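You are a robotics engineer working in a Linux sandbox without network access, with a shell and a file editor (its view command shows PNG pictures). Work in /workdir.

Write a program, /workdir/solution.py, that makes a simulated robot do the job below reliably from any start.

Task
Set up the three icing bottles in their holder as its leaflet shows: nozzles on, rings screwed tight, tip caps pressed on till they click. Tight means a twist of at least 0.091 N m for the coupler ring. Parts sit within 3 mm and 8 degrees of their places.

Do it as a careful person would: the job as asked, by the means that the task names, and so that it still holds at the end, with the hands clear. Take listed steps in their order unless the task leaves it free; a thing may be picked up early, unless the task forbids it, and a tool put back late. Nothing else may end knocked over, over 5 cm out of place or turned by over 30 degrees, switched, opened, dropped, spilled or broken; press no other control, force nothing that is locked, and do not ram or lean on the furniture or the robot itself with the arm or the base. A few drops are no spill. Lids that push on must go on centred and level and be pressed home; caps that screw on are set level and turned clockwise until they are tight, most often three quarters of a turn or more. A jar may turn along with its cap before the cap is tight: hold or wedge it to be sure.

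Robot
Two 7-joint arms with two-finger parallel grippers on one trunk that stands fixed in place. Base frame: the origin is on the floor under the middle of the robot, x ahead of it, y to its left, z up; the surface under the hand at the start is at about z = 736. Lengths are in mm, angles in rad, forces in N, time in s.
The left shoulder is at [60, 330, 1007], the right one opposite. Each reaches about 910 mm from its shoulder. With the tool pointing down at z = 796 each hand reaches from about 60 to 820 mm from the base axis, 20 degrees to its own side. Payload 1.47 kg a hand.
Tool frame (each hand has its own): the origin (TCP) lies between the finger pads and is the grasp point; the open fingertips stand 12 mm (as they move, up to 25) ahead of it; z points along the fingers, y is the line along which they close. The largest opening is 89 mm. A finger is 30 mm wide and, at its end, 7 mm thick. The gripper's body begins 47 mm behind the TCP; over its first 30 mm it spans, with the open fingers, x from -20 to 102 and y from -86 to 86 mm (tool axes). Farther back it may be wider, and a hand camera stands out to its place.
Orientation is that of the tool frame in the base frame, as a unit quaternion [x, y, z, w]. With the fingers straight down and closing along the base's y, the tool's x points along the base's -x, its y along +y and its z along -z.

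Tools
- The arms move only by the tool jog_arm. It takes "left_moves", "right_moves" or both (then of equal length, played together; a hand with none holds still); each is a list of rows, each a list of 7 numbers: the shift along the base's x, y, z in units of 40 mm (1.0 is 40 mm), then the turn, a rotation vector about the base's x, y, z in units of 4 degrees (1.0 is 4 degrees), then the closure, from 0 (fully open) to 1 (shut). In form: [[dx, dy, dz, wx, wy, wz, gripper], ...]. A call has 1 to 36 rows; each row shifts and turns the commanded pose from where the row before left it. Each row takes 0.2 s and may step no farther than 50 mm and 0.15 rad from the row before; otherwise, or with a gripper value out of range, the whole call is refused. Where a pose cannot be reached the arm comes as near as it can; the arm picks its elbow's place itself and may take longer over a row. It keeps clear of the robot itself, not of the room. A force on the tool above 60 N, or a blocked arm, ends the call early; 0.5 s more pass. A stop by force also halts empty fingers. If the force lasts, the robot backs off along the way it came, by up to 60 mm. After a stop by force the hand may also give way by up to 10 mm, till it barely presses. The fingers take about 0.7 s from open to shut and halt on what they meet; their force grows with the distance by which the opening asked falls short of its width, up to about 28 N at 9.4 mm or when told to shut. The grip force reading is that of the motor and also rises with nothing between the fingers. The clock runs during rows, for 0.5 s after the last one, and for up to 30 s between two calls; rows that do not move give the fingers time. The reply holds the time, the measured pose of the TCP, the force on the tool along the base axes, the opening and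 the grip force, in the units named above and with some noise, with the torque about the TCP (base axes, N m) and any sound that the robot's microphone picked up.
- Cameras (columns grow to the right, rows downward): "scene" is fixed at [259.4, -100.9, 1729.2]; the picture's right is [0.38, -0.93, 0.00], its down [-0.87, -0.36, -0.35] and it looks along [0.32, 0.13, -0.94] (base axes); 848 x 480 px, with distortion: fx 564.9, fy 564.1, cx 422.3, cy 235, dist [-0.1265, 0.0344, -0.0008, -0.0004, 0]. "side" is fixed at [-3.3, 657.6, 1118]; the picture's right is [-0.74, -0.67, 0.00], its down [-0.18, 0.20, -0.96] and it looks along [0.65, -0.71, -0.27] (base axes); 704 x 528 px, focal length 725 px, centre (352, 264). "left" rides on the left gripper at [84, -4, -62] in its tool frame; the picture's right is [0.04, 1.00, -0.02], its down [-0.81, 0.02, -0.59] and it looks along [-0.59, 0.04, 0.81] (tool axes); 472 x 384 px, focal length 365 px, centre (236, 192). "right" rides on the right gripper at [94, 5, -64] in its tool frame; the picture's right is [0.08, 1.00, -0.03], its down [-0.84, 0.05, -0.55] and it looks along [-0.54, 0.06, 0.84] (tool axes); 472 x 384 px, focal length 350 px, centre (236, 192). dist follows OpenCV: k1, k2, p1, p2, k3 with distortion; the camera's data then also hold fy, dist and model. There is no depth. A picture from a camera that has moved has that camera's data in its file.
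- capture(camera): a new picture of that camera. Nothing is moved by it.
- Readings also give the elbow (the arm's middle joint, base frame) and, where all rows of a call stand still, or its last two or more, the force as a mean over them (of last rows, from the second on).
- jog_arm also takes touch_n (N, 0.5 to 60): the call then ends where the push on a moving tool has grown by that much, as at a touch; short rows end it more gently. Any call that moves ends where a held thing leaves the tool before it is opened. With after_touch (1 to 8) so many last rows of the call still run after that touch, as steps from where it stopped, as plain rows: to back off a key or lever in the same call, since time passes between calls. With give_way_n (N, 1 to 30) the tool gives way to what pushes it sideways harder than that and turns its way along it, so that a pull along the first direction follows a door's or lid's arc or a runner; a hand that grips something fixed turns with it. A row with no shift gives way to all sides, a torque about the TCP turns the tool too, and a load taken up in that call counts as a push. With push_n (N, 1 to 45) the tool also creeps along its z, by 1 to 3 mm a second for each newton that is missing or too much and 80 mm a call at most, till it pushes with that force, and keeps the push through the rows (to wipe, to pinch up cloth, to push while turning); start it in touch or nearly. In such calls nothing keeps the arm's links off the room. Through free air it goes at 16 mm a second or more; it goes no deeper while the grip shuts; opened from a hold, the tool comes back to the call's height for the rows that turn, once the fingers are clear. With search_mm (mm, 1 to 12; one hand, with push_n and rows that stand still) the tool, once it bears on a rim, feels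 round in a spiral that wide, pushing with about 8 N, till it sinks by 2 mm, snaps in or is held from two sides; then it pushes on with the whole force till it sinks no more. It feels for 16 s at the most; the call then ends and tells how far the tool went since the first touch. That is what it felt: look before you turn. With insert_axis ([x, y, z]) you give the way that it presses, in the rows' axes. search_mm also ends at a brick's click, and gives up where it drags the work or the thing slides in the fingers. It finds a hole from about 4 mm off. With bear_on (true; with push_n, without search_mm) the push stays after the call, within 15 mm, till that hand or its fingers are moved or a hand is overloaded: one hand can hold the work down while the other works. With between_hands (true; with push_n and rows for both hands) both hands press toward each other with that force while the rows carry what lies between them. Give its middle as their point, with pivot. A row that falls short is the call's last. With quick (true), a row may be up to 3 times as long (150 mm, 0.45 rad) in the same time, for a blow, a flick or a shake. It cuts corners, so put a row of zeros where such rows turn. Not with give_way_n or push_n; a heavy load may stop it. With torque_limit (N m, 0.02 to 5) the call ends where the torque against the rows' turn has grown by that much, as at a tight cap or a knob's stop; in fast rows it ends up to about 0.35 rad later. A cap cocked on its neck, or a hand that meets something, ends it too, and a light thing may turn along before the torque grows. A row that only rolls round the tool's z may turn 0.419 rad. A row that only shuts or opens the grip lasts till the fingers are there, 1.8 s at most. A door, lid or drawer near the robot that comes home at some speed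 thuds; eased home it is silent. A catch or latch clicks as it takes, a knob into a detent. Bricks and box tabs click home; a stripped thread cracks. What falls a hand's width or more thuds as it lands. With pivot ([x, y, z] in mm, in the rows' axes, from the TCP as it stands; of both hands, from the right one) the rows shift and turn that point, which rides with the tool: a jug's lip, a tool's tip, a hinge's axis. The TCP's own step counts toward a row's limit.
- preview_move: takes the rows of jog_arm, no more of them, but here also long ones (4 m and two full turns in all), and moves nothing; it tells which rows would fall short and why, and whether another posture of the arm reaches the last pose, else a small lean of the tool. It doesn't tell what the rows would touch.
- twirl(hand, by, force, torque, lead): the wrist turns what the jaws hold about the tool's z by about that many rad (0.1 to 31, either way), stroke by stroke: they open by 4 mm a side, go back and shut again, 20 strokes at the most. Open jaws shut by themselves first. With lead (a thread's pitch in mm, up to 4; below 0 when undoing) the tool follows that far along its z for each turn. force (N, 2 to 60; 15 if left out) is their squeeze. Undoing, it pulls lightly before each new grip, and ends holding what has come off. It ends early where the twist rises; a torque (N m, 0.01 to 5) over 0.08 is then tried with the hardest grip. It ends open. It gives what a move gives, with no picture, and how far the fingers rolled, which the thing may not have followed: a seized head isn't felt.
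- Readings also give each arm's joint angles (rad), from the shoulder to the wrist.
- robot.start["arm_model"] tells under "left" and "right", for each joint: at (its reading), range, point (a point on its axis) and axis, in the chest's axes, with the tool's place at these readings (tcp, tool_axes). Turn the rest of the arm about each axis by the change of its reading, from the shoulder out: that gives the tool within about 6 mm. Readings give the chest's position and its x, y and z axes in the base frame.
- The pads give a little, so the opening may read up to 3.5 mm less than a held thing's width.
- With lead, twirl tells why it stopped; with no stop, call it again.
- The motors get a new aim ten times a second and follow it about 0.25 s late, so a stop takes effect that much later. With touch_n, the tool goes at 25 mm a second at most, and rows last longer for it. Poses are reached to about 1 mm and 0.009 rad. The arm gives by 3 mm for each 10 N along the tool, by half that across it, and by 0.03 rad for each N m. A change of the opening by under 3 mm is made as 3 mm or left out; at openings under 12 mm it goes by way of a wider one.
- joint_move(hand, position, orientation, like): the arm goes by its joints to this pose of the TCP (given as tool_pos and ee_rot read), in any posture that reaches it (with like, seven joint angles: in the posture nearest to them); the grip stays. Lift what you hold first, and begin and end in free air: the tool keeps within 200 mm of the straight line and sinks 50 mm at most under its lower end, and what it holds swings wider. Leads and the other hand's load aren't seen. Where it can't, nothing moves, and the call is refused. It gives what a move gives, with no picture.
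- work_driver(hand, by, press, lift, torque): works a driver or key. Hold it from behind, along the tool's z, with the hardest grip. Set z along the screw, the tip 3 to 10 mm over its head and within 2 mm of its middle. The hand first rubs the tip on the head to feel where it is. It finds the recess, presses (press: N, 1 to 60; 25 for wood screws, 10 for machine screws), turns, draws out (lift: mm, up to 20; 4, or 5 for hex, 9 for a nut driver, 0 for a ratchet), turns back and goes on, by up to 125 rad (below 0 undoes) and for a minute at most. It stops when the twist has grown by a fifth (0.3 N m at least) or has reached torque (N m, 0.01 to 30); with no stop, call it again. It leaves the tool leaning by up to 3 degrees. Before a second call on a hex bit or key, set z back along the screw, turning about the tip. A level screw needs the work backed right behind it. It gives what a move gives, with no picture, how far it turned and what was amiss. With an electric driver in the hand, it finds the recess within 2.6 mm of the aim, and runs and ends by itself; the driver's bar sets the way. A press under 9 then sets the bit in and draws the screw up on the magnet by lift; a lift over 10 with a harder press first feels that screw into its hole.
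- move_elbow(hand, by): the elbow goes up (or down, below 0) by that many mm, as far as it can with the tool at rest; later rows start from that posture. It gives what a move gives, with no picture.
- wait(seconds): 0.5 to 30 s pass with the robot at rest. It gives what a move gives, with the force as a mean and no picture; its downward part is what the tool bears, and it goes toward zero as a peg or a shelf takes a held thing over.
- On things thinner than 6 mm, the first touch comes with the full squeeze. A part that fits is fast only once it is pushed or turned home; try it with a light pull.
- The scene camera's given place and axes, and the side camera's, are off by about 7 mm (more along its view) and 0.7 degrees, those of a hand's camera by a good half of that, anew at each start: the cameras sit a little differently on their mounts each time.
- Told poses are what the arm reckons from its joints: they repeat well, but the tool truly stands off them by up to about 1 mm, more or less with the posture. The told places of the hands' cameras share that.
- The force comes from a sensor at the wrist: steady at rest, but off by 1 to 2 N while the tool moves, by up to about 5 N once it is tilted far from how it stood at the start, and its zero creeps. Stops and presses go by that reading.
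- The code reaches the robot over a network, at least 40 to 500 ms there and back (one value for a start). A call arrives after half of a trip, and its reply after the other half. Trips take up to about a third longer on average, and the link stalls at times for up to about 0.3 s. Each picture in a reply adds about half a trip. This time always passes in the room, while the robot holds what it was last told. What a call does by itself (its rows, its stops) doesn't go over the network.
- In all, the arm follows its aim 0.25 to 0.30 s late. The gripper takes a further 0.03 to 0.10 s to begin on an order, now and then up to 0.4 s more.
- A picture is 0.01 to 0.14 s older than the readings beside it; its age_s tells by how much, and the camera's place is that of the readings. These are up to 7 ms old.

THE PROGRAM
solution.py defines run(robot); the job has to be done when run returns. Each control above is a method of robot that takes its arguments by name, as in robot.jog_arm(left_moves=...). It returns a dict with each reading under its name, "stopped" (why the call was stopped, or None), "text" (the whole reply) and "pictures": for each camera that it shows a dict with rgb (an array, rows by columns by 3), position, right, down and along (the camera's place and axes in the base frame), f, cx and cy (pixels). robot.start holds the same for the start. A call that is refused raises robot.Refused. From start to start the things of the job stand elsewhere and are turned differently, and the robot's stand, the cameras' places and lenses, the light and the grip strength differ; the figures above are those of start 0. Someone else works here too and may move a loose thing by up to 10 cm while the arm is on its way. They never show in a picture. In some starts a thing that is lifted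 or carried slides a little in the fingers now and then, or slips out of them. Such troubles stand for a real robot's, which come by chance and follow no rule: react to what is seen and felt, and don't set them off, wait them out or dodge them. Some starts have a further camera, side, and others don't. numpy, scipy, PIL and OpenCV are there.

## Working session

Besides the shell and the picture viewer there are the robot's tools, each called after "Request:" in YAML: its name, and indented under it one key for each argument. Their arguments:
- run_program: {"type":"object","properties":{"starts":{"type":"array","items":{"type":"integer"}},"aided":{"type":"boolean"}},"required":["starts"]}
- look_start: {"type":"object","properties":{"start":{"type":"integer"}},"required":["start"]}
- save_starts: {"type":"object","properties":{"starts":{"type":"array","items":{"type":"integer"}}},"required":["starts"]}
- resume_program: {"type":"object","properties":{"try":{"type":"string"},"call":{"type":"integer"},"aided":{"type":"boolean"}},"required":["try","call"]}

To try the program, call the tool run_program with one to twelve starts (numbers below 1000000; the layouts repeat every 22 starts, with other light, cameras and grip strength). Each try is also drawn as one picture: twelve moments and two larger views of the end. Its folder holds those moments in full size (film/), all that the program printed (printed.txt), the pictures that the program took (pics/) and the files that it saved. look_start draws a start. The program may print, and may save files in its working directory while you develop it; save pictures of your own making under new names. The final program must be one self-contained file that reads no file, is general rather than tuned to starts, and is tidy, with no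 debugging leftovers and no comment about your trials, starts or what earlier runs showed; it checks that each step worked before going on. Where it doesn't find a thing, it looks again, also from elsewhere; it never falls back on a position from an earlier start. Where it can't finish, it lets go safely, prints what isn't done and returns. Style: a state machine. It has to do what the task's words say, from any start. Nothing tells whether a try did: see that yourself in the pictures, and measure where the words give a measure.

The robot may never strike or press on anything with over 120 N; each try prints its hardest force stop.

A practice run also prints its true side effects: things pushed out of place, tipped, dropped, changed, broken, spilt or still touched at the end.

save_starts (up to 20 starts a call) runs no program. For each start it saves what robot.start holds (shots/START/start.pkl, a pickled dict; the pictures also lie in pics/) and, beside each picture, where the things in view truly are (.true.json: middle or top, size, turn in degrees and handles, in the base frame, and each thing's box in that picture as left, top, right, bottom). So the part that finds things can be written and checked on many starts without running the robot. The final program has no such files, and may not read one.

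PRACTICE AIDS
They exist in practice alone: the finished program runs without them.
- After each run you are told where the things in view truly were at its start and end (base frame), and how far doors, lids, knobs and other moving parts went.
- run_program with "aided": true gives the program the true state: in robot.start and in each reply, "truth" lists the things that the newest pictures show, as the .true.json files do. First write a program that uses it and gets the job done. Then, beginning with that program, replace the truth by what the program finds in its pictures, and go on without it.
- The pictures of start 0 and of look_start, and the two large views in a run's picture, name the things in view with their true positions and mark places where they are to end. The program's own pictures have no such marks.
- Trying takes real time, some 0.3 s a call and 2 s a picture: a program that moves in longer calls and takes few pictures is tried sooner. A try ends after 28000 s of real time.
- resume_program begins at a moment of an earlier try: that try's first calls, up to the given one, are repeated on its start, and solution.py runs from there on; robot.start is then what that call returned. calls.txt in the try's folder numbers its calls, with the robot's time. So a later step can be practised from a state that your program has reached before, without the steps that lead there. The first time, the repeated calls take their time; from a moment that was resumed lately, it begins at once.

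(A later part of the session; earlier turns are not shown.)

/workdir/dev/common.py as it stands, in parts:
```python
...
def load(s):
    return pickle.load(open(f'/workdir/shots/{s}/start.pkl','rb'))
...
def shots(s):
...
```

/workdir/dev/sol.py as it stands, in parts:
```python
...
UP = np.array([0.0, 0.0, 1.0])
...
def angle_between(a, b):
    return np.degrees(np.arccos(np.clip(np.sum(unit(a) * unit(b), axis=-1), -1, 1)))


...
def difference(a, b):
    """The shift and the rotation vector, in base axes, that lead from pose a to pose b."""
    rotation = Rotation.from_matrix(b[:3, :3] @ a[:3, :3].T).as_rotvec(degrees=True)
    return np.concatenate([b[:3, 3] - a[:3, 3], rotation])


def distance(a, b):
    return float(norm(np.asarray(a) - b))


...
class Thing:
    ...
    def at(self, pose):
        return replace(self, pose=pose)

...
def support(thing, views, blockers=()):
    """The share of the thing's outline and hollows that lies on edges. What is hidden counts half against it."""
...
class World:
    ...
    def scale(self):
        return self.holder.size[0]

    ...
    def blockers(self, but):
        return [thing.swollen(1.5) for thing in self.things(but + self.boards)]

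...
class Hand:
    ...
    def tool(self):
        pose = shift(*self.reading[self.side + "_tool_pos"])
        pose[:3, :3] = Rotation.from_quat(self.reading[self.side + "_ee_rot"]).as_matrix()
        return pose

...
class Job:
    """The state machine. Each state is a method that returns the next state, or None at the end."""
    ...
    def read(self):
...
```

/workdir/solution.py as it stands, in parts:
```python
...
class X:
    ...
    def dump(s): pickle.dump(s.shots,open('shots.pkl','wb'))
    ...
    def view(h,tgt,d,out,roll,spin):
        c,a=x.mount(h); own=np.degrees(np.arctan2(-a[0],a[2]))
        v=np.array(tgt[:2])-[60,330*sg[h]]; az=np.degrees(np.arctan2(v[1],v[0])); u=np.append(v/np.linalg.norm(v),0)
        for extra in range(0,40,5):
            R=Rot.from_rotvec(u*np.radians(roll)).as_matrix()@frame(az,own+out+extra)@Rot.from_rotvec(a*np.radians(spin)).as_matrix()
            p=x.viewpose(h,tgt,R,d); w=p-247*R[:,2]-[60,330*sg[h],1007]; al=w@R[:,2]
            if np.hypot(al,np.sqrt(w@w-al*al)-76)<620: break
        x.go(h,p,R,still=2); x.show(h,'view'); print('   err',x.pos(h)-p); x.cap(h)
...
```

```bash
cd /workdir/dev && cat src/60_planner.py
```

```text
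# ---------------------------------------------------------------------------------------------
# Planning
# ---------------------------------------------------------------------------------------------

LEANS = (0, 12, -12, 24, -24, 35, -35, 45, -45, 55, -55, 65, -65, 78, -78, 90, -90, 100, 115, -115, 130, -130)
PLAY = 10


class Space:
    """The room that one hand has, with its fingers at some opening and perhaps with a load in tool axes."""

    def __init__(self, hand, world, opening, load=None, but=()):
        self.hand, self.chain, self.table = hand, hand.chain, world.table
        self.points = world.obstacles(but)
        self.boxes, self.nimble = hand.boxes(opening), 2
        if load is not None:
            self.boxes, self.nimble = np.insert(self.boxes, 0, [load.corners.min(0), load.corners.max(0)], axis=0), 3
        corners = np.array([cuboid(*box) for box in self.boxes])
        self.corners = np.hstack([corners, corners * [1, -1, 1]])

    def room(self, tool):
        """How far the fingers with their load stay from all that they don't pass over, and how far the rest stays."""
        lowest = (self.corners @ tool[2, :3]).min(1) + tool[2, 3]
        points = self.points[(self.points[:, 2] > lowest.min() - 30) & (norm(self.points - tool[:3, 3], axis=1) < 340)]
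        local = apply(inv(tool), points)[:, None]
        local[..., 1] = abs(local[..., 1])
        gaps = np.maximum(self.boxes[:, 0] - local, local - self.boxes[:, 1]).max(2)
        beside = points[:, 2] > lowest[:self.nimble].min() - 0.5
        return (gaps[beside, :self.nimble].min(initial=99),
                gaps[:, self.nimble:].min(initial=lowest[self.nimble:].min() - self.table))

    def arm_room(self, joints):
        """How far the forearm and wrist stay from everything."""
        elbow, wrist = self.chain.forward(joints[None])[2][0, [3, 5]]
        return norm(self.points[::5, None] - np.linspace(elbow, wrist, 5), axis=2).min(initial=wrist[2] - self.table) - 65

    def crowding(self, tools, joints):
        """The cost of passing through these poses."""
        finger_room, hand_room = np.min([self.room(tool) for tool in tools], axis=0)
        if finger_room < -1 or hand_room < 6 or self.arm_room(joints) < 10:
            return np.inf
        return 3 * max(5 - finger_room, 0) ** 2 + 0.1 * max(22 - hand_room, 0) ** 2

    def postures(self, paths):
        """For each path of poses: the posture at its first pose, and the worst strain along it."""
        paths = np.array(paths)
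        states = [self.chain.solve(paths[:, 0])]
        for k in range(1, paths.shape[1]):
            states.append(self.chain.follow(states[-1][0], paths[:, k], 6))
        return states[0][0], np.max([self.chain.strain(*state) for state in states], axis=0)

    def best(self, paths, extra=0.0, bound=np.inf):
        """The cost and number of the cheapest path, or the bound and None."""
        joints, costs = self.postures(paths)
        costs, chosen = costs + extra, None
        for k in np.argsort(costs):
            if costs[k] >= bound:
                break
            cost = costs[k] + self.crowding(paths[k], joints[k])
            if cost < bound:
                bound, chosen = cost, k
        return bound, chosen

    def straight(self, start, joints, goal):
        """The posture at the end of a straight move, or None if the way is not free."""
        change = difference(start, goal)
        count = int(max(norm(change[:3]) / 20, norm(change[3:]) / 8)) + 1
        for k in range(1, count + 1):
            tool = moved(start, change * k / count, start[:3, 3])
            posture, miss = self.chain.follow(joints[None], tool[None], 5)
            if self.chain.strain(posture, miss)[0] == np.inf or min(self.room(tool)) < 3:
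                return None
            joints = posture[0]
        return joints

    def way_up(self, start, joints, height):
        """A pose at this height over the table that a straight move reaches, and its posture."""
        rise = self.table + height - start[2, 3]
        if rise < 5:
            return start, joints
        for pull in (0, 60, 130):
            goal = shift(*unit((self.chain.shoulder - start[:3, 3])[:2]) * pull, rise) @ start
            posture = self.straight(start, joints, goal)
            if posture is not None:
                return goal, posture
        return start, joints

    def sweep(self, first, last):
        """The postures by which the joints can go from the first to the last, or None if the way is not free."""
        postures = np.linspace(first, last, 2 * int(abs(last - first).max() / 0.15) + 9)
        tools = self.chain.forward(postures)[0]
        margins = np.minimum(*(norm(tools[:, :3, 3] - tools[end, :3, 3], axis=1) for end in (0, -1))).clip(0, 75) / 3
        for tool, joints, margin in zip(tools[1:], postures[1:], margins[1:]):
            if min(*self.room(shift(z=-margin) @ tool), self.arm_room(joints)) < margin / 2:
                return None
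        bulge = distance(tools[len(tools) // 2, :3, 3], tools[[0, -1], :3, 3].mean(0))
        sag = tools[[0, -1], 2, 3].min() - tools[:, 2, 3].min()
        return np.linspace(first, last, 2 + int(max(bulge / 140, sag / 30) ** 0.5))[1:]

    def travel(self, goal):
        """Takes the hand to the goal, over whatever is in the way."""
        hand = self.hand
        change = difference(hand.tool, goal)
        if norm(change[:3]) < 100 and norm(change[3:]) < 30 and self.straight(hand.tool, hand.joints, goal) is not None:
            return hand.move(goal, still=1)
        posture = self.chain.solve(goal[None])[0][0]
        for height in (160, 210, 260, 320, 390):
            top, first = self.way_up(hand.tool, hand.joints, height)
            legs = self.sweep(first, self.way_up(goal, posture, height)[1])
            if legs is not None:
                if top[2, 3] > hand.tool[2, 3]:
                    hand.move(top)
                for joints in legs:
                    hand.swing(joints)
                return hand.move(goal, still=1)
        raise Setback(f"the {hand.side} hand has no free way")


def grasp(part, lean, aside=0.0):
    """The tool's pose in the part's frame for a grip across its y, or None if the fingers can't get at it."""
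    kind, scale, tool = part.kind, part.size[0], pointing(0, lean)
    low, high = np.multiply(kind.band, scale)
    tips = lattice([-20, 0, low - 14], [20, 0, high + 12], 0.8)
    corners = tips[:, None] + np.outer([-14.5, 14.5], tool[:3, 0])
    lowest = kind.lowest * scale if part.tilt > 45 else max(kind.lowest * scale, 2)
    tips = tips[((corners[..., 2] >= lowest) & (apply(part.pose, corners)[..., 2] >= part.corners[:, 2].min() + 1.8)).all(1)]
    line = (np.outer(np.linspace(low, high, 6), UP) - tips[:, None]) @ tool[:3, :3]
    inside = np.min([15 - abs(line[..., 0]), -line[..., 2], 34 + line[..., 2]], axis=0).clip(-1, 4.5).mean(1)
    scores = inside - 0.08 * abs(line[..., 0].mean(1) - aside) + 0.02 * line[..., 2].mean(1)
    if not len(tips) or inside[scores.argmax()] < 1.5:
        return None
    return shift(*tips[scores.argmax()]) @ tool @ shift(z=-fingertip(kind.width * scale))


def approach(part, tool):
    """The poses from which the hand looks at a part, looks again, grips it and to which it lifts it."""
    ahead = apply(inv(tool), part.corners)[:, 2].min()
    return [tool @ shift(z=min(ahead - 65, -70)), tool @ shift(z=-18), tool, shift(z=45) @ tool]


def delivery(load, goal):
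    """The poses from which the hand looks at a load's goal, looks again, and in which it sets the load there."""
    tool = goal @ inv(load.pose)
    above = shift(z=load.kind.depth * load.size[0] + 9) @ tool
    return [above @ shift(z=-40 - angle_between(tool[:3, 2], -UP) / 2), above, tool]


def spins(part, pose):
    """The poses in which a part looks the same as in this one. The first has its y level."""
    level = bearing(pose[2, :3])
    angles = range(0, 360, 90) if part.kind.square else level + np.arange(0, 360, 12)
    return [pose @ turn(z=angle) for angle in angles]


@dataclass
class Plan:
    cost: float
    hand: Hand
    part: Part
    lean: float
    hold: np.ndarray             # the part's pose in tool axes
    stopover: np.ndarray = None  # where it is to be put down, if it can't go to its place in one grip

    @property
    def load(self):
        return self.part.at(self.hold)

    @property
    def opening(self):
        return self.part.kind.width * self.part.size[0] + PLAY + 3 * (self.part.kind is NOZZLE_KIND)


class Planner:
    """Chooses the hand and the grip that bring a part to its place."""

    def __init__(self, hands, world):
        self.hands, self.world = hands, world

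    def pick(self, hand, part, pose, lean, bound=np.inf):
        """The cheapest way for the hand to take up the part, in this pose, with this lean against its axis."""
        plan = Plan(bound, hand, part, lean, np.eye(4))
        tools, extra = [], []
        for aside in (0, -8, 8) if lean == 0 and not part.kind.square else (0,):
            for spun in spins(part, pose):
                steep = (spun @ pointing(0, lean))[2, 2] < -0.4
                grip = grasp(part.at(spun), lean, aside) if steep and abs(spun[2, 1]) < 0.15 + 0.3 * abs(spun[2, 2]) else None
                if grip is not None:
                    tools.append(spun @ grip)
                    extra.append(2 * abs(aside) + 0.3 * angle_between(tools[-1][:3, 2], -UP) + 30 * abs(spun[2, 1]))
        if not tools:
            return None
        across = 0.1 * max(-pose[1, 3] * np.sign(hand.chain.shoulder[1]), 0)
        paths = [approach(part.at(pose), tool) for tool in tools]
        cost, chosen = Space(hand, self.world, plan.opening, but=[part]).best(paths, np.add(extra, across), bound)
        return None if chosen is None else replace(plan, cost=cost, hold=inv(tools[chosen]) @ pose)

    def place(self, plan, goals, but=(), bound=np.inf):
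        """The cost of setting the load down at the best of the goals, and that goal."""
        space = Space(plan.hand, self.world, plan.opening, but=[plan.part, *but])
        cost, chosen = space.best([delivery(plan.load, goal) for goal in goals], 0.3 * abs(plan.lean), bound)
        return cost, None if chosen is None else goals[chosen]

    def direct(self, part, pose, goal, but):
        best, bound = None, np.inf
        for lean, hand in itertools.product(LEANS, sorted(self.hands, key=lambda hand: -hand.chain.shoulder[1] * pose[1, 3])):
            if abs(lean) > 100 or 0.3 * abs(lean) >= bound:
                break
            plan = self.pick(hand, part, pose, lean, bound - 0.3 * abs(lean))
            if plan:
                cost, reached = self.place(plan, spins(part, goal), but, bound - plan.cost)
                if reached is not None:
                    best, bound = replace(plan, cost=plan.cost + cost), plan.cost + cost
        return best

    def stopovers(self, part, hand, tilt):
        """Poses on free parts of the table. Unless it is to stand, the part's top points towards the shoulder."""
        poses = []
        for place in self.world.free_places(hand.chain.shoulder * [1, 0.6, 0] + [430, 0, 0], but=[part]):
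            inward = bearing(hand.chain.shoulder - place)
            poses += [part.resting(place, turn(z=inward + yaw) @ turn(y=tilt) @ turn(z=spin)).pose
                      for yaw in range(-60, 61, 20) for spin in (0, 180)]
        return poses

    def indirect(self, part):
        """A plan to put the part down where it is easier to take: standing if that can be, else lying."""
        picks = [self.pick(hand, part, part.pose, lean) for hand in self.hands for lean in LEANS]
        for tilt in (0, 102) if part.kind is NOZZLE_KIND else (0, 90, 102, 114):
            plans = [self.put_down(plan, tilt) for plan in picks if plan]
            if any(plans):
                return min(filter(None, plans), key=lambda plan: plan.cost)
        return None

    def put_down(self, plan, tilt):
        """The plan, continued by putting the part on the table at this tilt."""
        gripped = turn(z=-bearing(plan.hold[1, :3]) + 90)
        goals = [pose @ gripped for pose in self.stopovers(plan.part, plan.hand, tilt)]
        goals = [goal for goal in goals if (goal @ inv(plan.hold))[2, 2] < -0.3]
        if not goals:
            return None
        cost, goal = self.place(replace(plan, lean=angle_between((goals[0] @ inv(plan.hold))[:3, 2], -UP)), goals)
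        return None if goal is None else replace(plan, cost=plan.cost + cost, stopover=goal)

    def strokes(self, ring, but):
        """The hand, first pose and angle of the longest clockwise stroke that can be made on a ring."""
        best = (0, None, None, 0)
        for lean, hand in itertools.product((0, 12, 22, 32, 42), self.hands):
            space = Space(hand, self.world, ring.kind.width * ring.size[0] + PLAY, but=but)
            tool = pointing(0, lean)
            height = max(2 - lean / 4.5, -6) + (tool[:3, :3] @ [15, 0, -24])[2]
            azimuths = bearing(ring.foot - hand.chain.shoulder) + np.arange(160, -161, -10)
            tools = [shift(*ring.foot) @ shift(z=height) @ turn(z=azimuth) @ tool for azimuth in azimuths]
            paths = [[tool, shift(z=-5) @ tool, shift(z=30) @ tool] for tool in tools]
            joints, strain = space.postures(paths)
            run = 0
            for k, path in enumerate(paths):
                run = run + 1 if strain[k] < np.inf and space.crowding(path[:2], joints[k]) < 30 else 0
                worth = min(10 * (run - 1), 320) * (1 - lean / 70) - 0.01 * distance(ring.foot, hand.chain.shoulder)
                if run > 3 and worth > best[0]:
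                    best = worth, hand, tools[k - run + 1], 10 * (run - 1)
            if best[3] >= 200 and hand is self.hands[-1]:
                break
        return best[1:]

    def viewpoint(self, hand, target, direction, spin=0.0, ranges=(300,)):
        """The cost and pose in which the hand, high over everything, looks at the target about along the direction."""
        outward = unit((target - hand.chain.shoulder) * [1, 1, 0])
        space, tools, extra = Space(hand, self.world, WIDEST), [], []
        for lean, roll, length in itertools.product(range(0, 41, 8), range(-165, 181, 15), ranges):
            along = apply(turn(*np.cross(outward, UP) * lean), direction)
            upright = pointing(bearing(outward) + roll) @ hand.lens
            camera = turn(*swing(upright[:3, 2], along)) @ upright
            camera[:3, 3] = target - along * length
            tool = camera @ inv(hand.lens)
            if apply(tool, space.corners)[..., 2].min() > space.table + 140:
                tools.append(tool)
                extra.append(lean + 0.2 * abs(roll - spin) + 0.3 * (length - ranges[0]))
        cost, chosen = space.best([[tool, shift(20, 0, -15) @ tool] for tool in tools], extra) if tools else (np.inf, None)
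        return cost, None if chosen is None else tools[chosen]
```

```bash
cd /workdir/dev && cat src/70_job.py
```

```text
# ---------------------------------------------------------------------------------------------
# The job
# ---------------------------------------------------------------------------------------------

STACK = (BOTTLE_KIND, NOZZLE_KIND, RING_KIND, CAP_KIND)
SNUG, TIGHT = 0.08, 0.17
PITCH = 3.2
ON_FOOT = freedom((4, 4, 1.5), (0, 0, 4))


class Stage(IntEnum):
    BOTTLE = 0
    NOZZLE = 1
    RING = 2
    SCREW = 3
    CAP = 4
    CLICK = 5
    DONE = 6


@dataclass(eq=False)
class Socket:
    """One place in the holder: what belongs there, and how far it has got."""
    number: int
    colours: dict
    stack: list = field(default_factory=list)
    stage: Stage = Stage.BOTTLE
    setbacks: int = 0

    def __str__(self):
        lack = ("is not in the holder", "has no nozzle", "has no ring", "has a loose ring", "has no cap",
                "has a cap that has not clicked", "is complete")
        return f"the {self.colours[BOTTLE_KIND]} bottle {lack[self.stage]}"


class Job:
    """The state machine. Each state is a method that returns the next state, or None at the end."""

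    def __init__(self, robot):
        self.robot = robot
        self.hands = [Hand(robot, side) for side in ("left", "right")]
        self.hand = self.hands[0]
        self.scene = Camera()
        self.world = self.planner = None
        self.sockets, self.socket = [], None
        self.plan, self.holding = None, False
        self.clues, self.given_up = [], []
        self.setbacks = 0

    def run(self):
        state = self.overview
        while state:
            try:
                state = state()
            except Setback as setback:
                print(f"{state.__name__}: {setback}")
                self.setbacks += 1
                if self.socket:
                    self.socket.setbacks += 1
                state = self.recover if self.world and self.setbacks < 30 else self.finish

    # ----- states: getting to know the table

    def overview(self):
        for hand in self.hands:
            hand.grip(WIDEST)
            hand.swing(hand.chain.solve(hand.rest[None])[0][0])
        for view in self.wide_views():
            chart = TableMap(view, USUAL_TABLE)
            (holder_score, holder), (paper_score, paper) = chart.find_holder(), chart.find_leaflet()
            if holder_score > 0.4 and paper_score > 0.25:
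                self.world = World(holder, replace(paper, solid=LEAFLET))
                self.world.take_in(chart)
                self.planner = Planner(self.hands, self.world)
                return self.calibrate
        raise Setback("the holder or the leaflet was not found")

    def calibrate(self):
        """Each hand learns how its camera sits from its own fingers and from three views of the holder."""
        world, holders = self.world, []
        ways = freedom((20, 20, 20), (0, 0, 5), growth=[[0.05] * 3], mount=(5, 0.5))
        for hand in self.hands[::-1]:
            target = apply(world.holder.frame, [0, 0, DOTS[0, 2]])
            views = [self.view_of(target, self.slant(hand, target, outward, sideways), [hand], spin, (length, 330))
                     for outward, sideways, spin, length in ((5, -25, -45, 280), (25, 0, 0, 230), (5, 25, 45, 280))]
            guess = holders[0] if holders else track(world.holder, views, ON_FOOT, reach=30)[1]
            holder = fit(guess, views, ways, (30, 20, 14, 9, 6, 4, 3, 2, 1.5, 1.5))
            if support(holder, views) < 0.55:
                hand.camera.mount = np.eye(4)
                raise Setback("the holder is not where the overview showed it")
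            bare = world.chart.points[world.chart.depth(world.chart.bare) > 30]
            hand.camera.table = np.median(np.vstack([tint(v.colours(bare[v.shows(bare, v.screens)])) for v in views]), axis=0)
            holders.append(holder)
        world.holder = replace(holder, pose=moved(holder.pose, difference(holder.pose, holders[0].pose) / 2, holder.foot),
                               size=(holder.size + holders[0].size) / 2)
        self.dots = dot_colours(holder, views)
        if world.chart.view.camera is self.scene:
            fit(world.holder, [world.chart.view], freedom(mount=(8, 0.7)), (14, 12, 9, 6, 4, 3, 2))
        chart = TableMap(world.chart.view, world.table)
        world.leaflet.pose = chart.find_leaflet()[1].pose
        world.take_in(chart)
        return self.read

    def read(self):
        world = self.world
        sheet = world.leaflet.pose @ SHEET
        view = self.view_of(apply(sheet, [20, 170, 0]), unit(-sheet[:3, 2] - 0.3 * UP), self.hands, 150, (270, 320, 380))
        colours = read_leaflet(world.leaflet, view)
        colours[BOTTLE_KIND] = colours[CAP_KIND] = self.dots
        colours[RING_KIND] = ("white",) * 3
        self.sockets = [Socket(k, {kind: order[k] for kind, order in colours.items()}) for k in range(3)]
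        world.parts = [Part(kind.solids[colour], None, world.holder.size, kind, colour)
                       for kind in (BOTTLE_KIND, CAP_KIND, RING_KIND, NOZZLE_KIND) for colour in sorted(colours[kind])]
        return self.choose

    def search(self):
        """Finds the parts whose place is unknown: where they were lost, where the overview hints, and then all over."""
        world = self.world
        for place in itertools.chain(self.clues, self.hinted_places(), self.all_places()):
            try:
                views = self.stereo(np.append(place[:2], world.table + 15))
            except Setback:
                continue
            world.boards = [fit(board, views, BOARD_WAYS, (7, 5, 3, 2), world.blockers([])) for board in world.boards]
            for part in self.missing():
                world.search(part, views, np.append(place[:2], world.table), 220)
            if not self.missing():
                break
        self.clues = []
        self.given_up += self.missing()
        world.note_clutter()
        return self.choose

    # ----- states: bringing a part to its place

    def choose(self):
        """Takes the leaflet's steps in their order, and within a step the part that is best done now."""
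        self.socket = None
        if self.missing():
            return self.search
        due = [socket for socket in self.sockets if socket.stage < Stage.DONE and socket.setbacks < 8]
        for self.socket in due:
            if self.socket.stage in (Stage.SCREW, Stage.CLICK):
                return self.screw if self.socket.stage == Stage.SCREW else self.click
        if not due:
            return self.finish
        due = [socket for socket in due if socket.stage == min(other.stage for other in due)]
        kind = STACK[len(due[0].stack)]
        pairs = [(socket, part) for socket in due for part in self.world.located(but=self.stacked())
                 if part.kind is kind and part.colour == socket.colours[kind]]
        pairs = [(socket, part) for socket, part in pairs if kind is not RING_KIND or socket is due[0]]
        plans = [(socket, self.planner.direct(part, part.pose, self.goal(socket), self.below(socket))) for socket, part in pairs]
        if not any(plan for _, plan in plans):
            plans = [(socket, self.planner.indirect(part)) for socket, part in pairs]
        if not any(plan for _, plan in plans):
            self.socket = due[0]
            self.forget(*(part for _, part in pairs))
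            raise Setback(f"no {kind.name} can be taken")
        self.socket, self.plan = min((pair for pair in plans if pair[1]), key=lambda pair: pair[1].cost - abs(pair[1].lean))
        return self.take

    def take(self):
        plan, part = self.plan, self.plan.part
        hand = self.use(plan.hand)
        hand.grip(plan.opening)
        Space(hand, self.world, plan.opening).travel(approach(part, part.pose @ inv(plan.hold))[0])
        ways = freedom((4, 4, 2), (8, 8, 0)) if 6 < part.tilt < 45 else ON_FOOT
        views = []
        for number in (1, 2):
            views.append(hand.look())
            score, found = track(part, views, ways, self.world.blockers([part]), reach=10 if number == 1 else 2)
            if score < 0.42:
                self.forget(part)
                raise Setback(f"the {part} is not where it was")
            part.pose = found.pose
            goal = approach(part, part.pose @ inv(plan.hold))[number]
            if hand.feel(goal, 5):
                if number == 1 or distance(hand.tool[:3, 3], goal[:3, 3]) > 3:
                    self.forget(part)
                    raise Setback(f"the fingers met something on their way to the {part}")
                hand.rise(1.5)
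        hand.grip(0)
        if not self.grips(part):
            self.forget(part)
            raise Setback(f"the fingers closed to {hand.opening:.0f} mm, which is not the width of the {part}")
        self.holding = True
        if hand.rise(45) or not self.grips(part):
            raise Setback(f"the {part} did not come up")
        return self.put_on if plan.stopover is None else self.put_aside

    def put_aside(self):
        """Puts the part on the table, to be taken again with another grip."""
        plan, hand = self.plan, self.hand
        self.carry(shift(z=50) @ plan.stopover @ inv(plan.hold))
        self.find_load(hand.look())
        hand.feel(shift(z=-6) @ plan.stopover @ inv(plan.hold), 4)
        self.let_go()
        hand.rise(60)
        plan.part.pose = plan.stopover
        self.forget(plan.part)
        self.socket.setbacks += 1
        return self.choose

    def put_on(self):
        plan, hand, socket, part = self.plan, self.hand, self.socket, self.plan.part
        kind, views, spin = part.kind, [], None
        for number in (0, 1):
            if spin is None:
                goal = self.planner.place(plan, spins(part, self.goal(socket)), self.below(socket))[1]
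                if goal is None:
                    raise Setback(f"the {part} can't reach its place in this grip")
                spin = inv(self.goal(socket)) @ goal
            pose = delivery(plan.load, self.goal(socket) @ spin)[number]
            self.carry(pose) if number == 0 else hand.move(pose, still=1)
            views.append(hand.look())
            self.find_load(views[-1])
            self.find_base(socket, views)
        seat = delivery(plan.load, self.goal(socket) @ spin)[2]
        hand.heard = ""
        touched = hand.feel(shift(z=-7) @ seat, 6 if kind is BOTTLE_KIND else 4)
        short = hand.tool[2, 3] - seat[2, 3]
        if not self.grips(part) or not touched or short > 3.5:
            raise Setback(f"the {part} stopped {short:.0f} mm over its seat")
        if kind is CAP_KIND:
            self.press()
        part.pose = hand.tool @ plan.hold
        self.let_go()
        hand.move(delivery(plan.load, part.pose)[1])
        socket.stack.append(part)
        socket.stage += 2 if kind is CAP_KIND and self.clicked() else 1
        hand.move(delivery(plan.load, part.pose)[0], still=1)
        return self.check

    def check(self):
        socket = self.socket
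        part = socket.stack[-1]
        score, found = track(part, [self.hand.look()], freedom((3, 3, 1), (4, 4, 3)), self.world.blockers([part]), reach=4)
        self.checked = score, found
        part.pose = self.goal(replace(socket, stack=socket.stack[:-1]))
        return self.choose

    # ----- states: making a part fast

    def screw(self):
        socket = self.socket
        ring = socket.stack[-1]
        hand, first, sweep = self.planner.strokes(ring, socket.stack)
        if hand is None:
            raise Setback("no hand can turn the ring")
        first = shift(*-ring.foot) @ first
        opening = RING_KIND.width * self.world.scale + PLAY
        self.use(hand).grip(opening)
        Space(hand, self.world, opening).travel(shift(*ring.foot) @ first @ shift(z=-70))
        self.find_base(socket, [hand.look()])
        if hand.feel(shift(*ring.foot) @ first, 5):
            raise Setback("the fingers met something on their way to the ring")
        snug, turned = False, 0
        while turned < 1500:
            hand.grip(0)
            if not self.grips(ring):
                raise Setback("the ring is not between the fingers")
            before = hand.tool
            angle, pace, limit = (min(sweep, 40), 2, TIGHT) if snug else (min(sweep, 280), 8, SNUG)
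            stopped = hand.jog([0, 0, -PITCH * angle / 360, 0, 0, -angle], int(np.ceil(angle / pace)), torque_limit=limit)
            turned += (20 - difference(before, hand.tool)[5]) % 360 - 20
            ring.pose = shift(z=hand.tool[2, 3] - before[2, 3]) @ ring.pose
            hand.grip(opening)
            if snug and stopped:
                hand.move(hand.tool @ shift(z=-60))
                socket.stage += 1
                return self.choose
            snug = bool(stopped)
            back = (20 - difference(first, hand.tool)[5]) % 360 - 20
            if not snug or sweep - back < 40:
                change = difference(hand.tool, shift(*ring.foot) @ turn(z=-back) @ first) + [0, 0, 0, 0, 0, back]
                hand.jog(change, int(abs(back) / 8) + 1)
        raise Setback("the ring does not get tight")

    def click(self):
        raise Setback("no click")

    # ----- states: when something has gone wrong, and the end

    def recover(self):
        hand = self.hand
        if self.holding and not self.grips(self.plan.part):
            self.holding = False
            self.plan.part.pose = hand.tool
            self.forget(self.plan.part)
        if not self.holding and hand.closure == 1:
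            hand.grip(hand.opening + PLAY)
        hand.rise(np.clip(self.world.table + 190 - hand.tool[2, 3], 0, 60))
        if self.holding:
            return self.put_on
        return self.choose if self.sockets else self.overview

    def finish(self):
        try:
            if self.holding:
                self.let_go()
            if self.world:
                self.park(self.hand)
        except Setback as setback:
            print(f"finish: {setback}")
        undone = [str(socket) for socket in self.sockets if socket.stage != Stage.DONE]
        if undone or not self.sockets:
            print("Not done: " + ("; ".join(undone) or "no bottle has been set up") + ".")
        else:
            print("Done: the three bottles stand in the holder with their nozzles, tight rings and clicked caps.")

    # ----- what is known

    def stacked(self):
        return [part for socket in self.sockets for part in socket.stack]

    def missing(self):
        return [part for part in self.world.parts if part.pose is None and part not in self.given_up]

    def forget(self, *parts):
        for part in parts:
            self.clues.append(part.middle)
            part.pose = None

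    def below(self, socket):
        return socket.stack or [self.world.holder]

    def goal(self, socket):
        """The pose in which the socket's next part is to be set down."""
        if socket.stack:
            return socket.stack[0].pose @ shift(z=STACK[len(socket.stack)].seat * self.world.scale)
        return self.world.holder.pose @ shift(*SOCKETS[socket.number] * self.world.scale)

    # ----- looking

    def wide_views(self):
        view = View(self.scene, self.robot.capture(camera="scene")["pictures"]["scene"])
        view.screens += [hand.body().swollen(10) for hand in self.hands]
        yield view

    @staticmethod
    def slant(hand, target, outward, sideways):
        return (turn(z=bearing(target - hand.chain.shoulder)) @ turn(x=sideways) @ turn(y=-outward))[:3, :3] @ -UP

    def view_of(self, target, direction, hands, spin, ranges):
        options = [(*self.planner.viewpoint(hand, target, direction, spin, ranges), hand) for hand in hands]
        _, pose, hand = min(options, key=lambda option: option[0] + 10 * (option[2] is not self.hand))
        if pose is None:
            raise Setback("there is no pose to look from")
        self.use(hand).grip(WIDEST)
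        Space(hand, self.world, WIDEST).travel(pose)
        return hand.look()

    def stereo(self, target):
        hand = min(self.hands, key=lambda hand: distance(target, hand.chain.shoulder) - 80 * (hand is self.hand))
        return [self.view_of(target, self.slant(hand, target, 8, sideways), [hand], 0, (310, 360, 420)) for sideways in (24, -24)]

    def hinted_places(self):
        """Places around which the overview shows something like the missing parts."""
        world, seen = self.world, np.zeros((0, 3))
        self.park(self.hand)
        view = next(self.wide_views())
        world.take_in(TableMap(view, world.table))
        for _ in range(8):
            hints = []
            for part in self.missing():
                places = world.likely_places(part, [view], world.holder.foot, 650)
                hints += [place for place in places if all(distance(place, other) > 10 for other in [*seen, *hints])][:1]
            if not hints:
                return
            hints = np.array(hints)
            near = hints[norm(hints - hints[0], axis=1) < 230]
            centre = hints[0] + ((near.min(0) + near.max(0)) / 2 - hints[0]).clip(-90, 90)
            seen = np.vstack([seen, hints[0]])
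            yield centre

    def all_places(self):
        return lattice([400, -550], [800, 550], 220)

    def find_load(self, view):
        """Notes how the held part sits in the fingers now."""
        score, load = find_load(self.plan.load, view)
        if not self.grips(self.plan.part):
            raise Setback(f"the {self.plan.part} has left the fingers")
        self.plan.hold = load.pose
        view.screens.append(load.at(view.tool @ load.pose).swollen(1))

    def find_base(self, socket, views):
        """Notes exactly where the socket, or the bottle in it, stands now."""
        base = self.below(socket)[0]
        others = self.world.blockers([base] + [self.plan.part] * self.holding)
        score, found = track(base, views, ON_FOOT, others)
        if score < 0.25:
            raise Setback("the holder is not where it was")
        if socket.stack:
            for part in socket.stack[::-1]:
                part.pose = shift(*found.foot - base.foot) @ part.pose
        else:
            self.world.move_holder(found, self.stacked())

    # ----- moving

    def use(self, hand):
        if hand is not self.hand:
            self.park(self.hand)
            self.hand = hand
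        return hand

    def park(self, hand):
        if distance(hand.tool, hand.rest) > 10:
            Space(hand, self.world, hand.opening).travel(hand.rest)

    def carry(self, goal):
        Space(self.hand, self.world, self.hand.opening, self.plan.load, [self.plan.part]).travel(goal)

    def grips(self, part):
        return self.hand.closure == 1 and abs(self.hand.opening - part.kind.width * self.world.scale) < 3.2

    def let_go(self):
        self.holding = False
        self.hand.grip(self.plan.opening)

    def clicked(self):
        return "snap" in self.hand.heard or "click" in self.hand.heard

    def press(self):
        """Pushes down harder and harder until a click is heard."""
        for force in (16, 28, 42):
            if not self.clicked():
                self.hand.feel(shift(z=-force * 0.8) @ self.hand.tool, force, step=2)


def run(robot):
    Job(robot).run()
```

```bash
cd /workdir/dev && cat common.py build.py ed.py t_parts.py t8.py
```

```text
import pickle, json, glob, numpy as np, cv2
def load(s):
    return pickle.load(open(f'/workdir/shots/{s}/start.pkl','rb'))
def truth(s):
    out=[]
    for f in sorted(glob.glob(f'/workdir/shots/{s}/pics/*.true.json')):
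        for t in json.load(open(f))['things']:
            if not any(o['name']==t['name'] and o['centre']==t['centre'] for o in out): out.append(t)
    return out
def save(name,rgb):
    cv2.imwrite('/workdir/view/'+name,np.ascontiguousarray(rgb[...,::-1]) if rgb.ndim==3 else rgb)
def tile(ims,n):
    h=max(i.shape[0] for i in ims); w=max(i.shape[1] for i in ims)
    rows=(len(ims)+n-1)//n
    o=np.zeros((rows*h,n*w,3),np.uint8)
    for k,i in enumerate(ims):
        if i.ndim==2: i=np.dstack([i]*3)
        o[k//n*h:k//n*h+i.shape[0],k%n*w:k%n*w+i.shape[1]]=i
    return o
np.set_printoptions(precision=2, suppress=True, linewidth=200)
STARTS=(2,4,6,8,9,10,11,15,18,19,21,26)
def shots(s):
    import sol
    from scipy.spatial.transform import Rotation
    S=pickle.load(open(f'/workdir/runs/008_start{s}/shots.pkl' if isinstance(s,int) else f'/workdir/runs/{s}/shots.pkl','rb'))
    cams={c:sol.Camera() for c in('scene','left','right','side')}; V=[]; T=[]
    for c,r,l in S:
        for t in r.get('truth',[]):
            if not any(o['name']==t['name'] and np.abs(np.subtract(o['centre'],t['centre'])).max()<4 for o in T): T.append(t)
        if c=='start': V.append(None); continue
        if c in('scene','side'): V.append(sol.View(cams[c],r['pictures'][c])); continue
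        tool=sol.shift(*l[c+'_tool_pos']); tool[:3,:3]=Rotation.from_quat(l[c+'_ee_rot']).as_matrix()
        V.append(sol.View(cams[c],r['pictures'][c],tool,l[c+'_opening']))
    return V,T
def draw(v,things,k=2,crop=None,label=None):
    im=cv2.resize(np.clip(v.image,0,255).astype(np.uint8),None,fx=k,fy=k,interpolation=cv2.INTER_CUBIC)
    for t in things:
        P,_,_=v.lines(t,[] if t.solid is __import__('sol').FINGER else v.screens)
        for q in v.project(P): cv2.circle(im,tuple(np.round((q+.5)*k-.5).astype(int)),0 if k<3 else 1,(255,255,0),-1)
    if crop is not None:
        c,r=crop; q=np.round(v.project(np.array(c,float))*k).astype(int); r=int(r*k); im=cv2.getRectSubPix(im,(2*r,2*r),(float(q[0])-.5,float(q[1])-.5))
    if label: cv2.putText(im,label,(2,12),0,.45,(255,255,255),1)
    return im
import glob,sys
src=''.join(open(f).read() for f in sorted(glob.glob('/workdir/dev/src/*.py'))).rstrip()+'\n'
open('/workdir/dev/sol.py','w').write(src)
if len(sys.argv)>1:
    extra=open('/workdir/dev/debug.py').read() if sys.argv[1]=='debug' else ''
    open('/workdir/solution.py','w').write(src+extra)
import glob
def sub(prefix,*pairs):
    p=glob.glob(f'/workdir/dev/src/{prefix}*.py')[0] if prefix[0].isdigit() else prefix
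    s=open(p).read()
    for a,b in zip(pairs[::2],pairs[1::2]):
        assert s.count(a)==1,(s.count(a),a)
        s=s.replace(a,b)
    open(p,'w').write(s)
from common import *; from sol import *; import time,sys
NAME={'star':'gold','writing':'silver','leaf':'black','coupler':'white'}
def setup(s):
    V,T=shots(s); m=TableMap(V[1],736.); H=[t for t in T if t['name']=='bottle holder'][0]
    h=Thing(HOLDER,shift(*H['centre'][:2],H['foot_top_z'][0])@turn(z=H['yaw']),np.ones(3)*H['size'][0]/255)
    for vs in (V[2:5],V[7:10]):
        h=fit(h,vs,freedom((20,20,20),(0,0,5),growth=[[.05]*3],mount=(5,.5)),(30,20,14,9,6,4,3,2,1.5,1.5))
        P=m.points[m.depth(m.bare)>25]
        vs[0].camera.table=np.median(np.vstack([tint(v.colours(P[v.shows(P,v.screens)])) for v in vs]),0)
    fit(h,[V[1]],freedom(mount=(8,.7)),(12,9,6,4,3,2))
    m=TableMap(V[1],h.foot[2]); l=replace(m.find_leaflet()[1],solid=LEAFLET); W=World(h,l); W.boards=m.find_boards([h,l])
    W.parts=[Part(k.solids[c],None,h.size,k,c) for k in(BOTTLE_KIND,CAP_KIND,RING_KIND,RING_KIND,RING_KIND,NOZZLE_KIND) for c in k.shades]
    return V,T,W,m
def match(p,T):
    c=[t for t in T if t['name'].endswith(p.kind.name) and NAME.get(t['name'].split()[0],t['name'].split()[0])==p.colour]
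    t=min(c,key=lambda t:distance(t['centre'],p.middle)); return p.middle-t['centre'],t
if __name__=='__main__':
  ims=[]
  ex=World.examine; log=[]
  def ex2(self,part,views,place):
    r=ex(self,part,views,place); log.append(r); return r
  World.examine=ex2
  for s in (list(map(int,sys.argv[1:])) or STARTS):
    V,T,W,m=setup(s); t0=time.time(); o=[]
    for vs in (V[5:7],V[10:12],V[12:14]):
        c=vs[0].onto(vs[0].centre,W.table)
        W.boards=[fit(b,vs,BOARD_WAYS,(9,6,4,2),W.things(but=W.boards)) for b in W.boards]
        for p in W.parts:
            if p.pose is None:
                log.clear(); ok=W.search(p,vs,c,230)
                fs=[r[0] for r in log if r[1] is not None and min(distance(r[1].middle,t['centre']) for t in T)>15]
                if max(fs,default=0)>.4: o.append(f'(false {p} {max(fs):.2f})')
                if ok:
                    e,t=match(p,T); sc=support(p,vs,W.blockers([p]))
                    if p.kind is CAP_KIND or t['tilt']>5:
                        alt=[]
                        for tl in p.kind.tilts:
                            q=replace(p,kind=replace(p.kind,tilts=(tl,))); keep,p.pose=p.pose,None; c0=np.append(apply(keep,p.solid.middle)[:2],W.table); r=ex(W,q,vs,c0); p.pose=keep
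                            if r[1] is not None and angle_between(r[1].axis,p.axis)>45: alt.append(r[0])
                        if sc-max(alt,default=0)<.15: o.append(f'<{p} {t["tilt"]} {sc:.2f} alt {max(alt):.2f}>')
                    if norm(e)>3.5 or abs(p.tilt-t['tilt'])>5 or sc<.68:
                        o.append(f'{p} {sc:.2f} {e.round(1)} tilt {p.tilt:.0f}/{t["tilt"]}')
                        r=75 if p.kind.square else 25; ims+=[draw(v,[p],1 if p.kind.square else 3,(p.middle,r),f'{s} {sc:.2f}') for v in vs]
    print(s,'%.1fs'%(time.time()-t0),'MISSING',[str(p) for p in W.parts if p.pose is None],'; '.join(o))
  save('a.png',tile(ims,12))
from common import *; from sol import *
class R: pass
r=R(); r.start=load(0)
for side in ('left','right'):
    h=Hand(r,side); sh=h.chain.shoulder
    G=[h.rest]+[shift(sh[0]+d,sh[1],z)@pointing(a,l) for d,z,a,l in [(400,760,0,0),(600,760,0,0),(690,760,0,0),(705,760,0,0),(715,760,0,0),(600,760,170,0),(600,760,0,45),(600,760,0,60),(450,760,0,45),(790,760,0,24),(820,760,0,35),(600,860,90,90),(600,860,0,90),(700,860,30,90),(600,860,0,-45)]]
    j,m=h.chain.solve(np.array(G)); print(np.c_[j,m,h.chain.strain(j,m)][:(20 if side=='right' else 2)])
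J=np.zeros((9,7)); J[:,3]=np.linspace(-.2,1.4,9); _,_,P=h.chain.forward(J); print(J[:,3],norm(P[:,5]-P[:,0],axis=1)); print(P[1])
```

```bash
cd /workdir/dev && python3 build.py && time python3 t_parts.py
```

```text
2 9.8s MISSING [] <pink cap 180 0.82 alt 0.72>; pink cap 0.82 [-2.2  1.4  3.3] tilt 180/180
4 9.7s MISSING [] 
6 10.2s MISSING [] <green cap 0 0.72 alt 0.59>; gold nozzle 0.64 [-0.7 -0.3  1.9] tilt 0/0
8 12.5s MISSING [] 
9 10.4s MISSING [] (false pink cap 0.47)
10 10.2s MISSING [] gold nozzle 0.63 [ 0.1  0.2 -2.1] tilt 0/0
11 10.2s MISSING [] green bottle 0.61 [ 0.6 -0.4  0.4] tilt 0/0; gold nozzle 0.66 [-1.4 -0.3  0.2] tilt 102/102; silver nozzle 0.67 [ 1.  -0.2 -0.2] tilt 0/0
15 10.0s MISSING [] (false pink cap 0.41)
18 9.9s MISSING [] blue bottle 0.66 [-0.8 -0.4 -0.2] tilt 0/0; gold nozzle 0.64 [-2.8 -0.6  0.5] tilt 102/102
19 11.5s MISSING [] silver nozzle 0.68 [ 0.6 -2.6 -0.1] tilt 0/0
21 11.6s MISSING [] green bottle 0.66 [ 0.2 -0.   0.5] tilt 0/0; gold nozzle 0.68 [-0.8 -0.1 -2.9] tilt 0/0
26 9.3s MISSING [] 
real	2m14.919s
user	2m31.375s
sys	0m0.380s
```

View /workdir/start0/pics/000_scene.png

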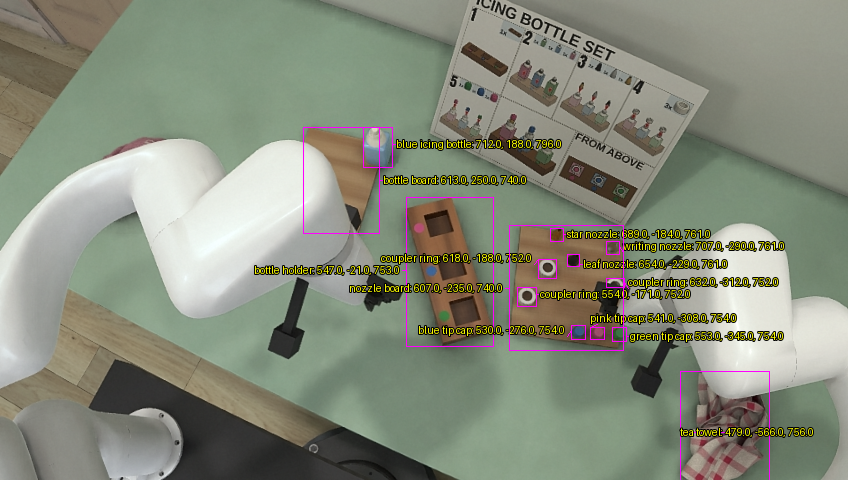

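```bash
cd /workdir && df -h . | tail -1 && ls runs/005_start0 runs/005_start0/pics | head -40 && head -20 runs/005_start0/calls.txt | cut -c1-200; python3 - <<'E'
import pickle,cv2,numpy as np
S=pickle.load(open('/workdir/runs/005_start0/shots.pkl','rb'))
print(len(S)); c,r,l=S[1]; print(c,r.keys(),[ (k,v.keys()) for k,v in r['pictures'].items()]); print(r['truth'][:2]); print(l.keys()); print(l['text'])
E
```

```text
/dev/vda        252G  1.9G   80G   3% /
runs/005_start0:
calls.txt
film
film.png
pics
printed.txt
shots.pkl
solution.py

runs/005_start0/pics:
000_left.json
000_left.png
000_right.json
000_right.png
000_scene.json
000_scene.png
000_side.json
000_side.png
012_left.json
012_left.png
017_side.json
017_side.png
029_left.json
029_left.png
034_side.json
034_side.png
046_left.json
046_left.png
051_side.json
051_side.png
065_right.json
065_right.png
067_right.json
067_right.png
071_side.json
071_side.png
082_right.json
082_right.png
085_right.json
085_right.png
1 3.8 s joint_move
2 5.9 s jog_arm
3 7.6 s jog_arm
4 8.7 s jog_arm
5 10.5 s jog_arm
6 12.7 s jog_arm
7 14.4 s jog_arm
8 16.1 s jog_arm
9 17.2 s jog_arm
10 17.4 s capture
11 19.9 s jog_arm
12 21.0 s jog_arm
13 22.3 s jog_arm
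14 22.5 s capture
15 25.7 s jog_arm
16 27.6 s jog_arm
17 29.5 s jog_arm
18 31.3 s jog_arm
19 33.4 s jog_arm
20 35.9 s jog_arm
25
side dict_keys(['stopped', 'text', 'taken', 'truth', 'pictures']) [('side', dict_keys(['position', 'right', 'down', 'along', 'f', 'cx', 'cy', 'age_s', 'rgb']))]
[{'name': 'bottle holder', 'centre': [547.0, -21.0, 753.0], 'size': [256.0, 88.0, 35.0], 'yaw': -142.0, 'tilt': 0, 'foot_top_z': [736.0, 771.0]}, {'name': 'pink icing bottle', 'centre': [618.0, 24.0, 796.0], 'size': [43.0, 43.0, 104.0], 'yaw': 128.0, 'tilt': 0, 'foot_top_z': [744.0, 849.0]}]
dict_keys(['stopped', 'text', 'time_s', 'left_tool_pos', 'left_ee_rot', 'left_contact_force', 'left_moment', 'left_opening', 'left_grasp_force', 'left_joint angles', 'left_elbow', 'right_tool_pos', 'right_ee_rot', 'right_contact_force', 'right_moment', 'right_opening', 'right_grasp_force', 'right_joint angles', 'right_elbow', "left joints allow a turn about the tool's z of", 'chest position', 'chest axes', 'truth'])
time_s: 22.3
left_tool_pos: [617.6, 23.6, 929.5]
left_ee_rot: [0.897, -0.442, 0.0, -0.002]
left_contact_force: [-0.2, -0.2, -0.6]
left_moment: [0.03, -0.03, 0.0]
left_opening: 60.5
left_grasp_force: 0.0
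left_joint angles: [0.394, 0.616, 0.159, 1.297, -0.101, 1.236, -0.356]
left_elbow: [252.0, 240.9, 1215.9]
right_tool_pos: [505.8, -308.5, 994.1]
right_ee_rot: [0.001, 1.0, 0.0, 0.0]
right_contact_force: [-0.3, 0.1, 0.1]
right_moment: [-0.01, -0.05, 0.0]
right_opening: 88.8
right_grasp_force: 0.1
right_joint angles: [1.641, -0.661, -1.295, 2.025, -0.646, 1.375, -2.58]
right_elbow: [121.9, -495.0, 1247.0]
left joints allow a turn about the tool's z of: [2.967, -3.665]
chest position: [-0.1, 0.1, 1007.0]
chest axes: [[1.0, 0.0, -0.0001], [0.0, 1.0, 0.0], [0.0001, 0.0, 1.0]]
```

```bash
cd /workdir/dev && cat > debug.py <<'E'


# ======================= development only =======================
import pickle as _pickle, time as _time, traceback as _traceback, functools as _functools
np.set_printoptions(precision=1, suppress=True, linewidth=200)
_NAME = {'star': 'gold', 'writing': 'silver', 'leaf': 'black', 'coupler': 'white'}


class _Recorder:
    def __init__(self, robot, save=True):
        self.robot, self.Refused, self.start = robot, robot.Refused, robot.start
        self.file = open('replies.pkl', 'wb') if save else None
        self.count, self.now, self.truth, self.last = 0, 0.0, [], robot.start
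        self.note('start', {}, robot.start)

    def note(self, name, arguments, reply):
        if isinstance(reply, dict):
            self.now = reply.get('time_s', self.now)
            if 'time_s' in reply:
                self.last = reply
            if reply.get('pictures') and 'truth' in reply:
                self.truth = reply['truth']
            if self.file:
                reply = dict(reply)
                reply['pictures'] = {c: dict(p, rgb=cv2.imencode('.png', p['rgb'], [cv2.IMWRITE_PNG_COMPRESSION, 1])[1]) for c, p in reply.get('pictures', {}).items()}
        if self.file:
            _pickle.dump((name, arguments, reply), self.file)
            self.file.flush()

    def __getattr__(self, name):
        def call(**arguments):
            try:
                reply = getattr(self.robot, name)(**arguments)
            except self.Refused as refusal:
                self.note(name, arguments, str(refusal))
                raise
            self.count += 1
            self.note(name, arguments, reply)
            extra = [l for l in reply['text'].splitlines() if name != 'capture' and not l.startswith(('time_s', 'left', 'right', 'chest'))]
            if reply['stopped'] and 'as much as was asked' not in reply['stopped'] or any('as much as was asked' not in l for l in extra):
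                _log('  !', name, reply['stopped'], extra)
            return reply
        return call


_R = None


def _log(*words):
    print(f'[{_R.now:4.0f} #{_R.count}]', *words, flush=True)


def _error(thing):
    if thing is None or not _R.truth:
        return ''
    if isinstance(thing, Part):
        c = [t for t in _R.truth if t['name'].endswith(thing.kind.name) and _NAME.get(t['name'].split()[0], t['name'].split()[0]) == thing.colour]
    else:
        c = [t for t in _R.truth if t['name'] == 'bottle holder']
    if not c:
        return 'no truth'
    t = min(c, key=lambda t: distance(t['centre'], thing.middle))
    return f"err {thing.middle - t['centre']} tilt {angle_between(thing.axis, UP):.0f}/{t['tilt']}"


def _hook():
    g = globals()

    def state(name):
        old = getattr(Job, name)

        @_functools.wraps(old)
        def new(self):
            t = _time.process_time()
            g['_JOB'] = self
            if name not in ('choose',):
                p = self.plan
                _log(name.upper(), *([p.part, p.hand.side, f'lean {p.lean} cost {p.cost:.0f} socket {self.socket.number}', 'stopover' * (p.stopover is not None)] if name == 'take' else []))
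            try:
                return old(self)
            finally:
                if _time.process_time() - t > 6:
                    _log(f'  {name} cpu {_time.process_time() - t:.0f}')
                if name == 'calibrate':
                    _log('  holder', _error(self.world.holder), self.world.scale.round(3))
        setattr(Job, name, new)
    for name in STATES:
        state(name)

    def wrapped(owner, name, say):
        old = getattr(owner, name) if owner else g[name]

        @_functools.wraps(old)
        def new(*a, **k):
            r = old(*a, **k)
            words = say(r, *a, **k)
            if words:
                _log('  ' + words)
            return r
        setattr(owner, name, new) if owner else g.__setitem__(name, new)
    wrapped(None, 'track', lambda r, thing, *a, **k: r[1] is not None and f"track {thing if isinstance(thing, Part) else 'holder'} {r[0]:.2f} by {difference(thing.pose, r[1].pose)} {_error(r[1])}")
    wrapped(None, 'find_load', lambda r, load, view, *a: f"load {r[0]:.2f} by {difference(load.pose, r[1].pose)} {_error(r[1].at(view.tool @ r[1].pose))} open {view.opening}")
    wrapped(World, 'search', lambda r, w, part, views, *a: r and f"found {part} {support(part, views, w.blockers([part])):.2f} {_error(part)}")
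    wrapped(Hand, 'feel', lambda r, h, goal, force, *a, **k: r and f"touch {force} left {difference(h.tool, goal)[:3]} F {np.array(h.reading[h.side + '_contact_force'])}")
    wrapped(Hand, 'jog', lambda r, h, change, *a, **k: 'torque_limit' in k and f"turn {change[5]:.0f} lim {k['torque_limit']} stop {bool(r)} z {h.tool[2, 3]} M {h.reading[h.side + '_moment']} F {h.reading[h.side + '_contact_force']} open {h.opening}")


STATES = [n for n in 'overview calibrate read search choose take put_aside put_on check screw click recover finish inspect relocate put_back undo'.split() if hasattr(Job, n)]
_hook()


def run(robot, save=True):
    global _R
    _R = _Recorder(robot, save)
    try:
        Job(_R).run()
    except Exception:
        if not save:
            raise
        print(_traceback.format_exc())
    _log('END cpu', round(_time.process_time()))
E
cat > replay.py <<'E'
"""python3 replay.py RUN [own]: replays a recorded try with the current source (or its own solution.py)."""
import pickle,sys,glob,types,cv2,numpy as np
class End(BaseException): pass
def folder(run): return glob.glob(f'/workdir/runs/{run}')[0]
def records(run):
    f=open(folder(run)+'/replies.pkl','rb'); out=[]
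    while True:
        try: out.append(pickle.load(f))
        except Exception: return out
def unpack(r):
    if isinstance(r,dict):
        r=dict(r); r['pictures']={c:dict(p,rgb=cv2.imdecode(p['rgb'],1)) for c,p in r.get('pictures',{}).items()}
    return r
class Robot:
    class Refused(Exception): pass
    def __init__(s,run,until=10**9): s.R=records(run); s.start=unpack(s.R[0][2]); s.k=0; s.until=until
    def __getattr__(s,name):
        def call(**a):
            s.k+=1
            if s.k>=len(s.R) or s.k>s.until: raise End('end of record')
            n,b,r=s.R[s.k]
            if n!=name or set(a)!=set(b): raise End(f'diverged at {s.k}: {name} {list(a)} vs {n} {list(b)}')
            if isinstance(r,str): raise s.Refused(r)
            return unpack(r)
        return call
def module(run=None):
    src=open(folder(run)+'/solution.py').read() if run else open('/workdir/dev/sol.py').read()+open('/workdir/dev/debug.py').read()
    open('/tmp/rsol.py','w').write(src); m=types.ModuleType('sol'); sys.modules['sol']=m
    exec(compile(src,'/tmp/rsol.py','exec'),m.__dict__); return m
def replay(run,until=10**9,own=False,quiet=False):
    import io,contextlib
    m=module(run if own else None); r=Robot(run,until)
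    try:
        with contextlib.redirect_stdout(io.StringIO() if quiet else sys.stdout): m.run(r,save=False)
    except End as e:
        print(e); tb=e.__traceback__; m.frames={}
        while tb: m.frames[tb.tb_frame.f_code.co_name]=tb.tb_frame.f_locals; tb=tb.tb_next
    return m
if __name__=='__main__': replay(sys.argv[1],own=len(sys.argv)>2)
E
python3 build.py debug
```

```text
(no output)
```

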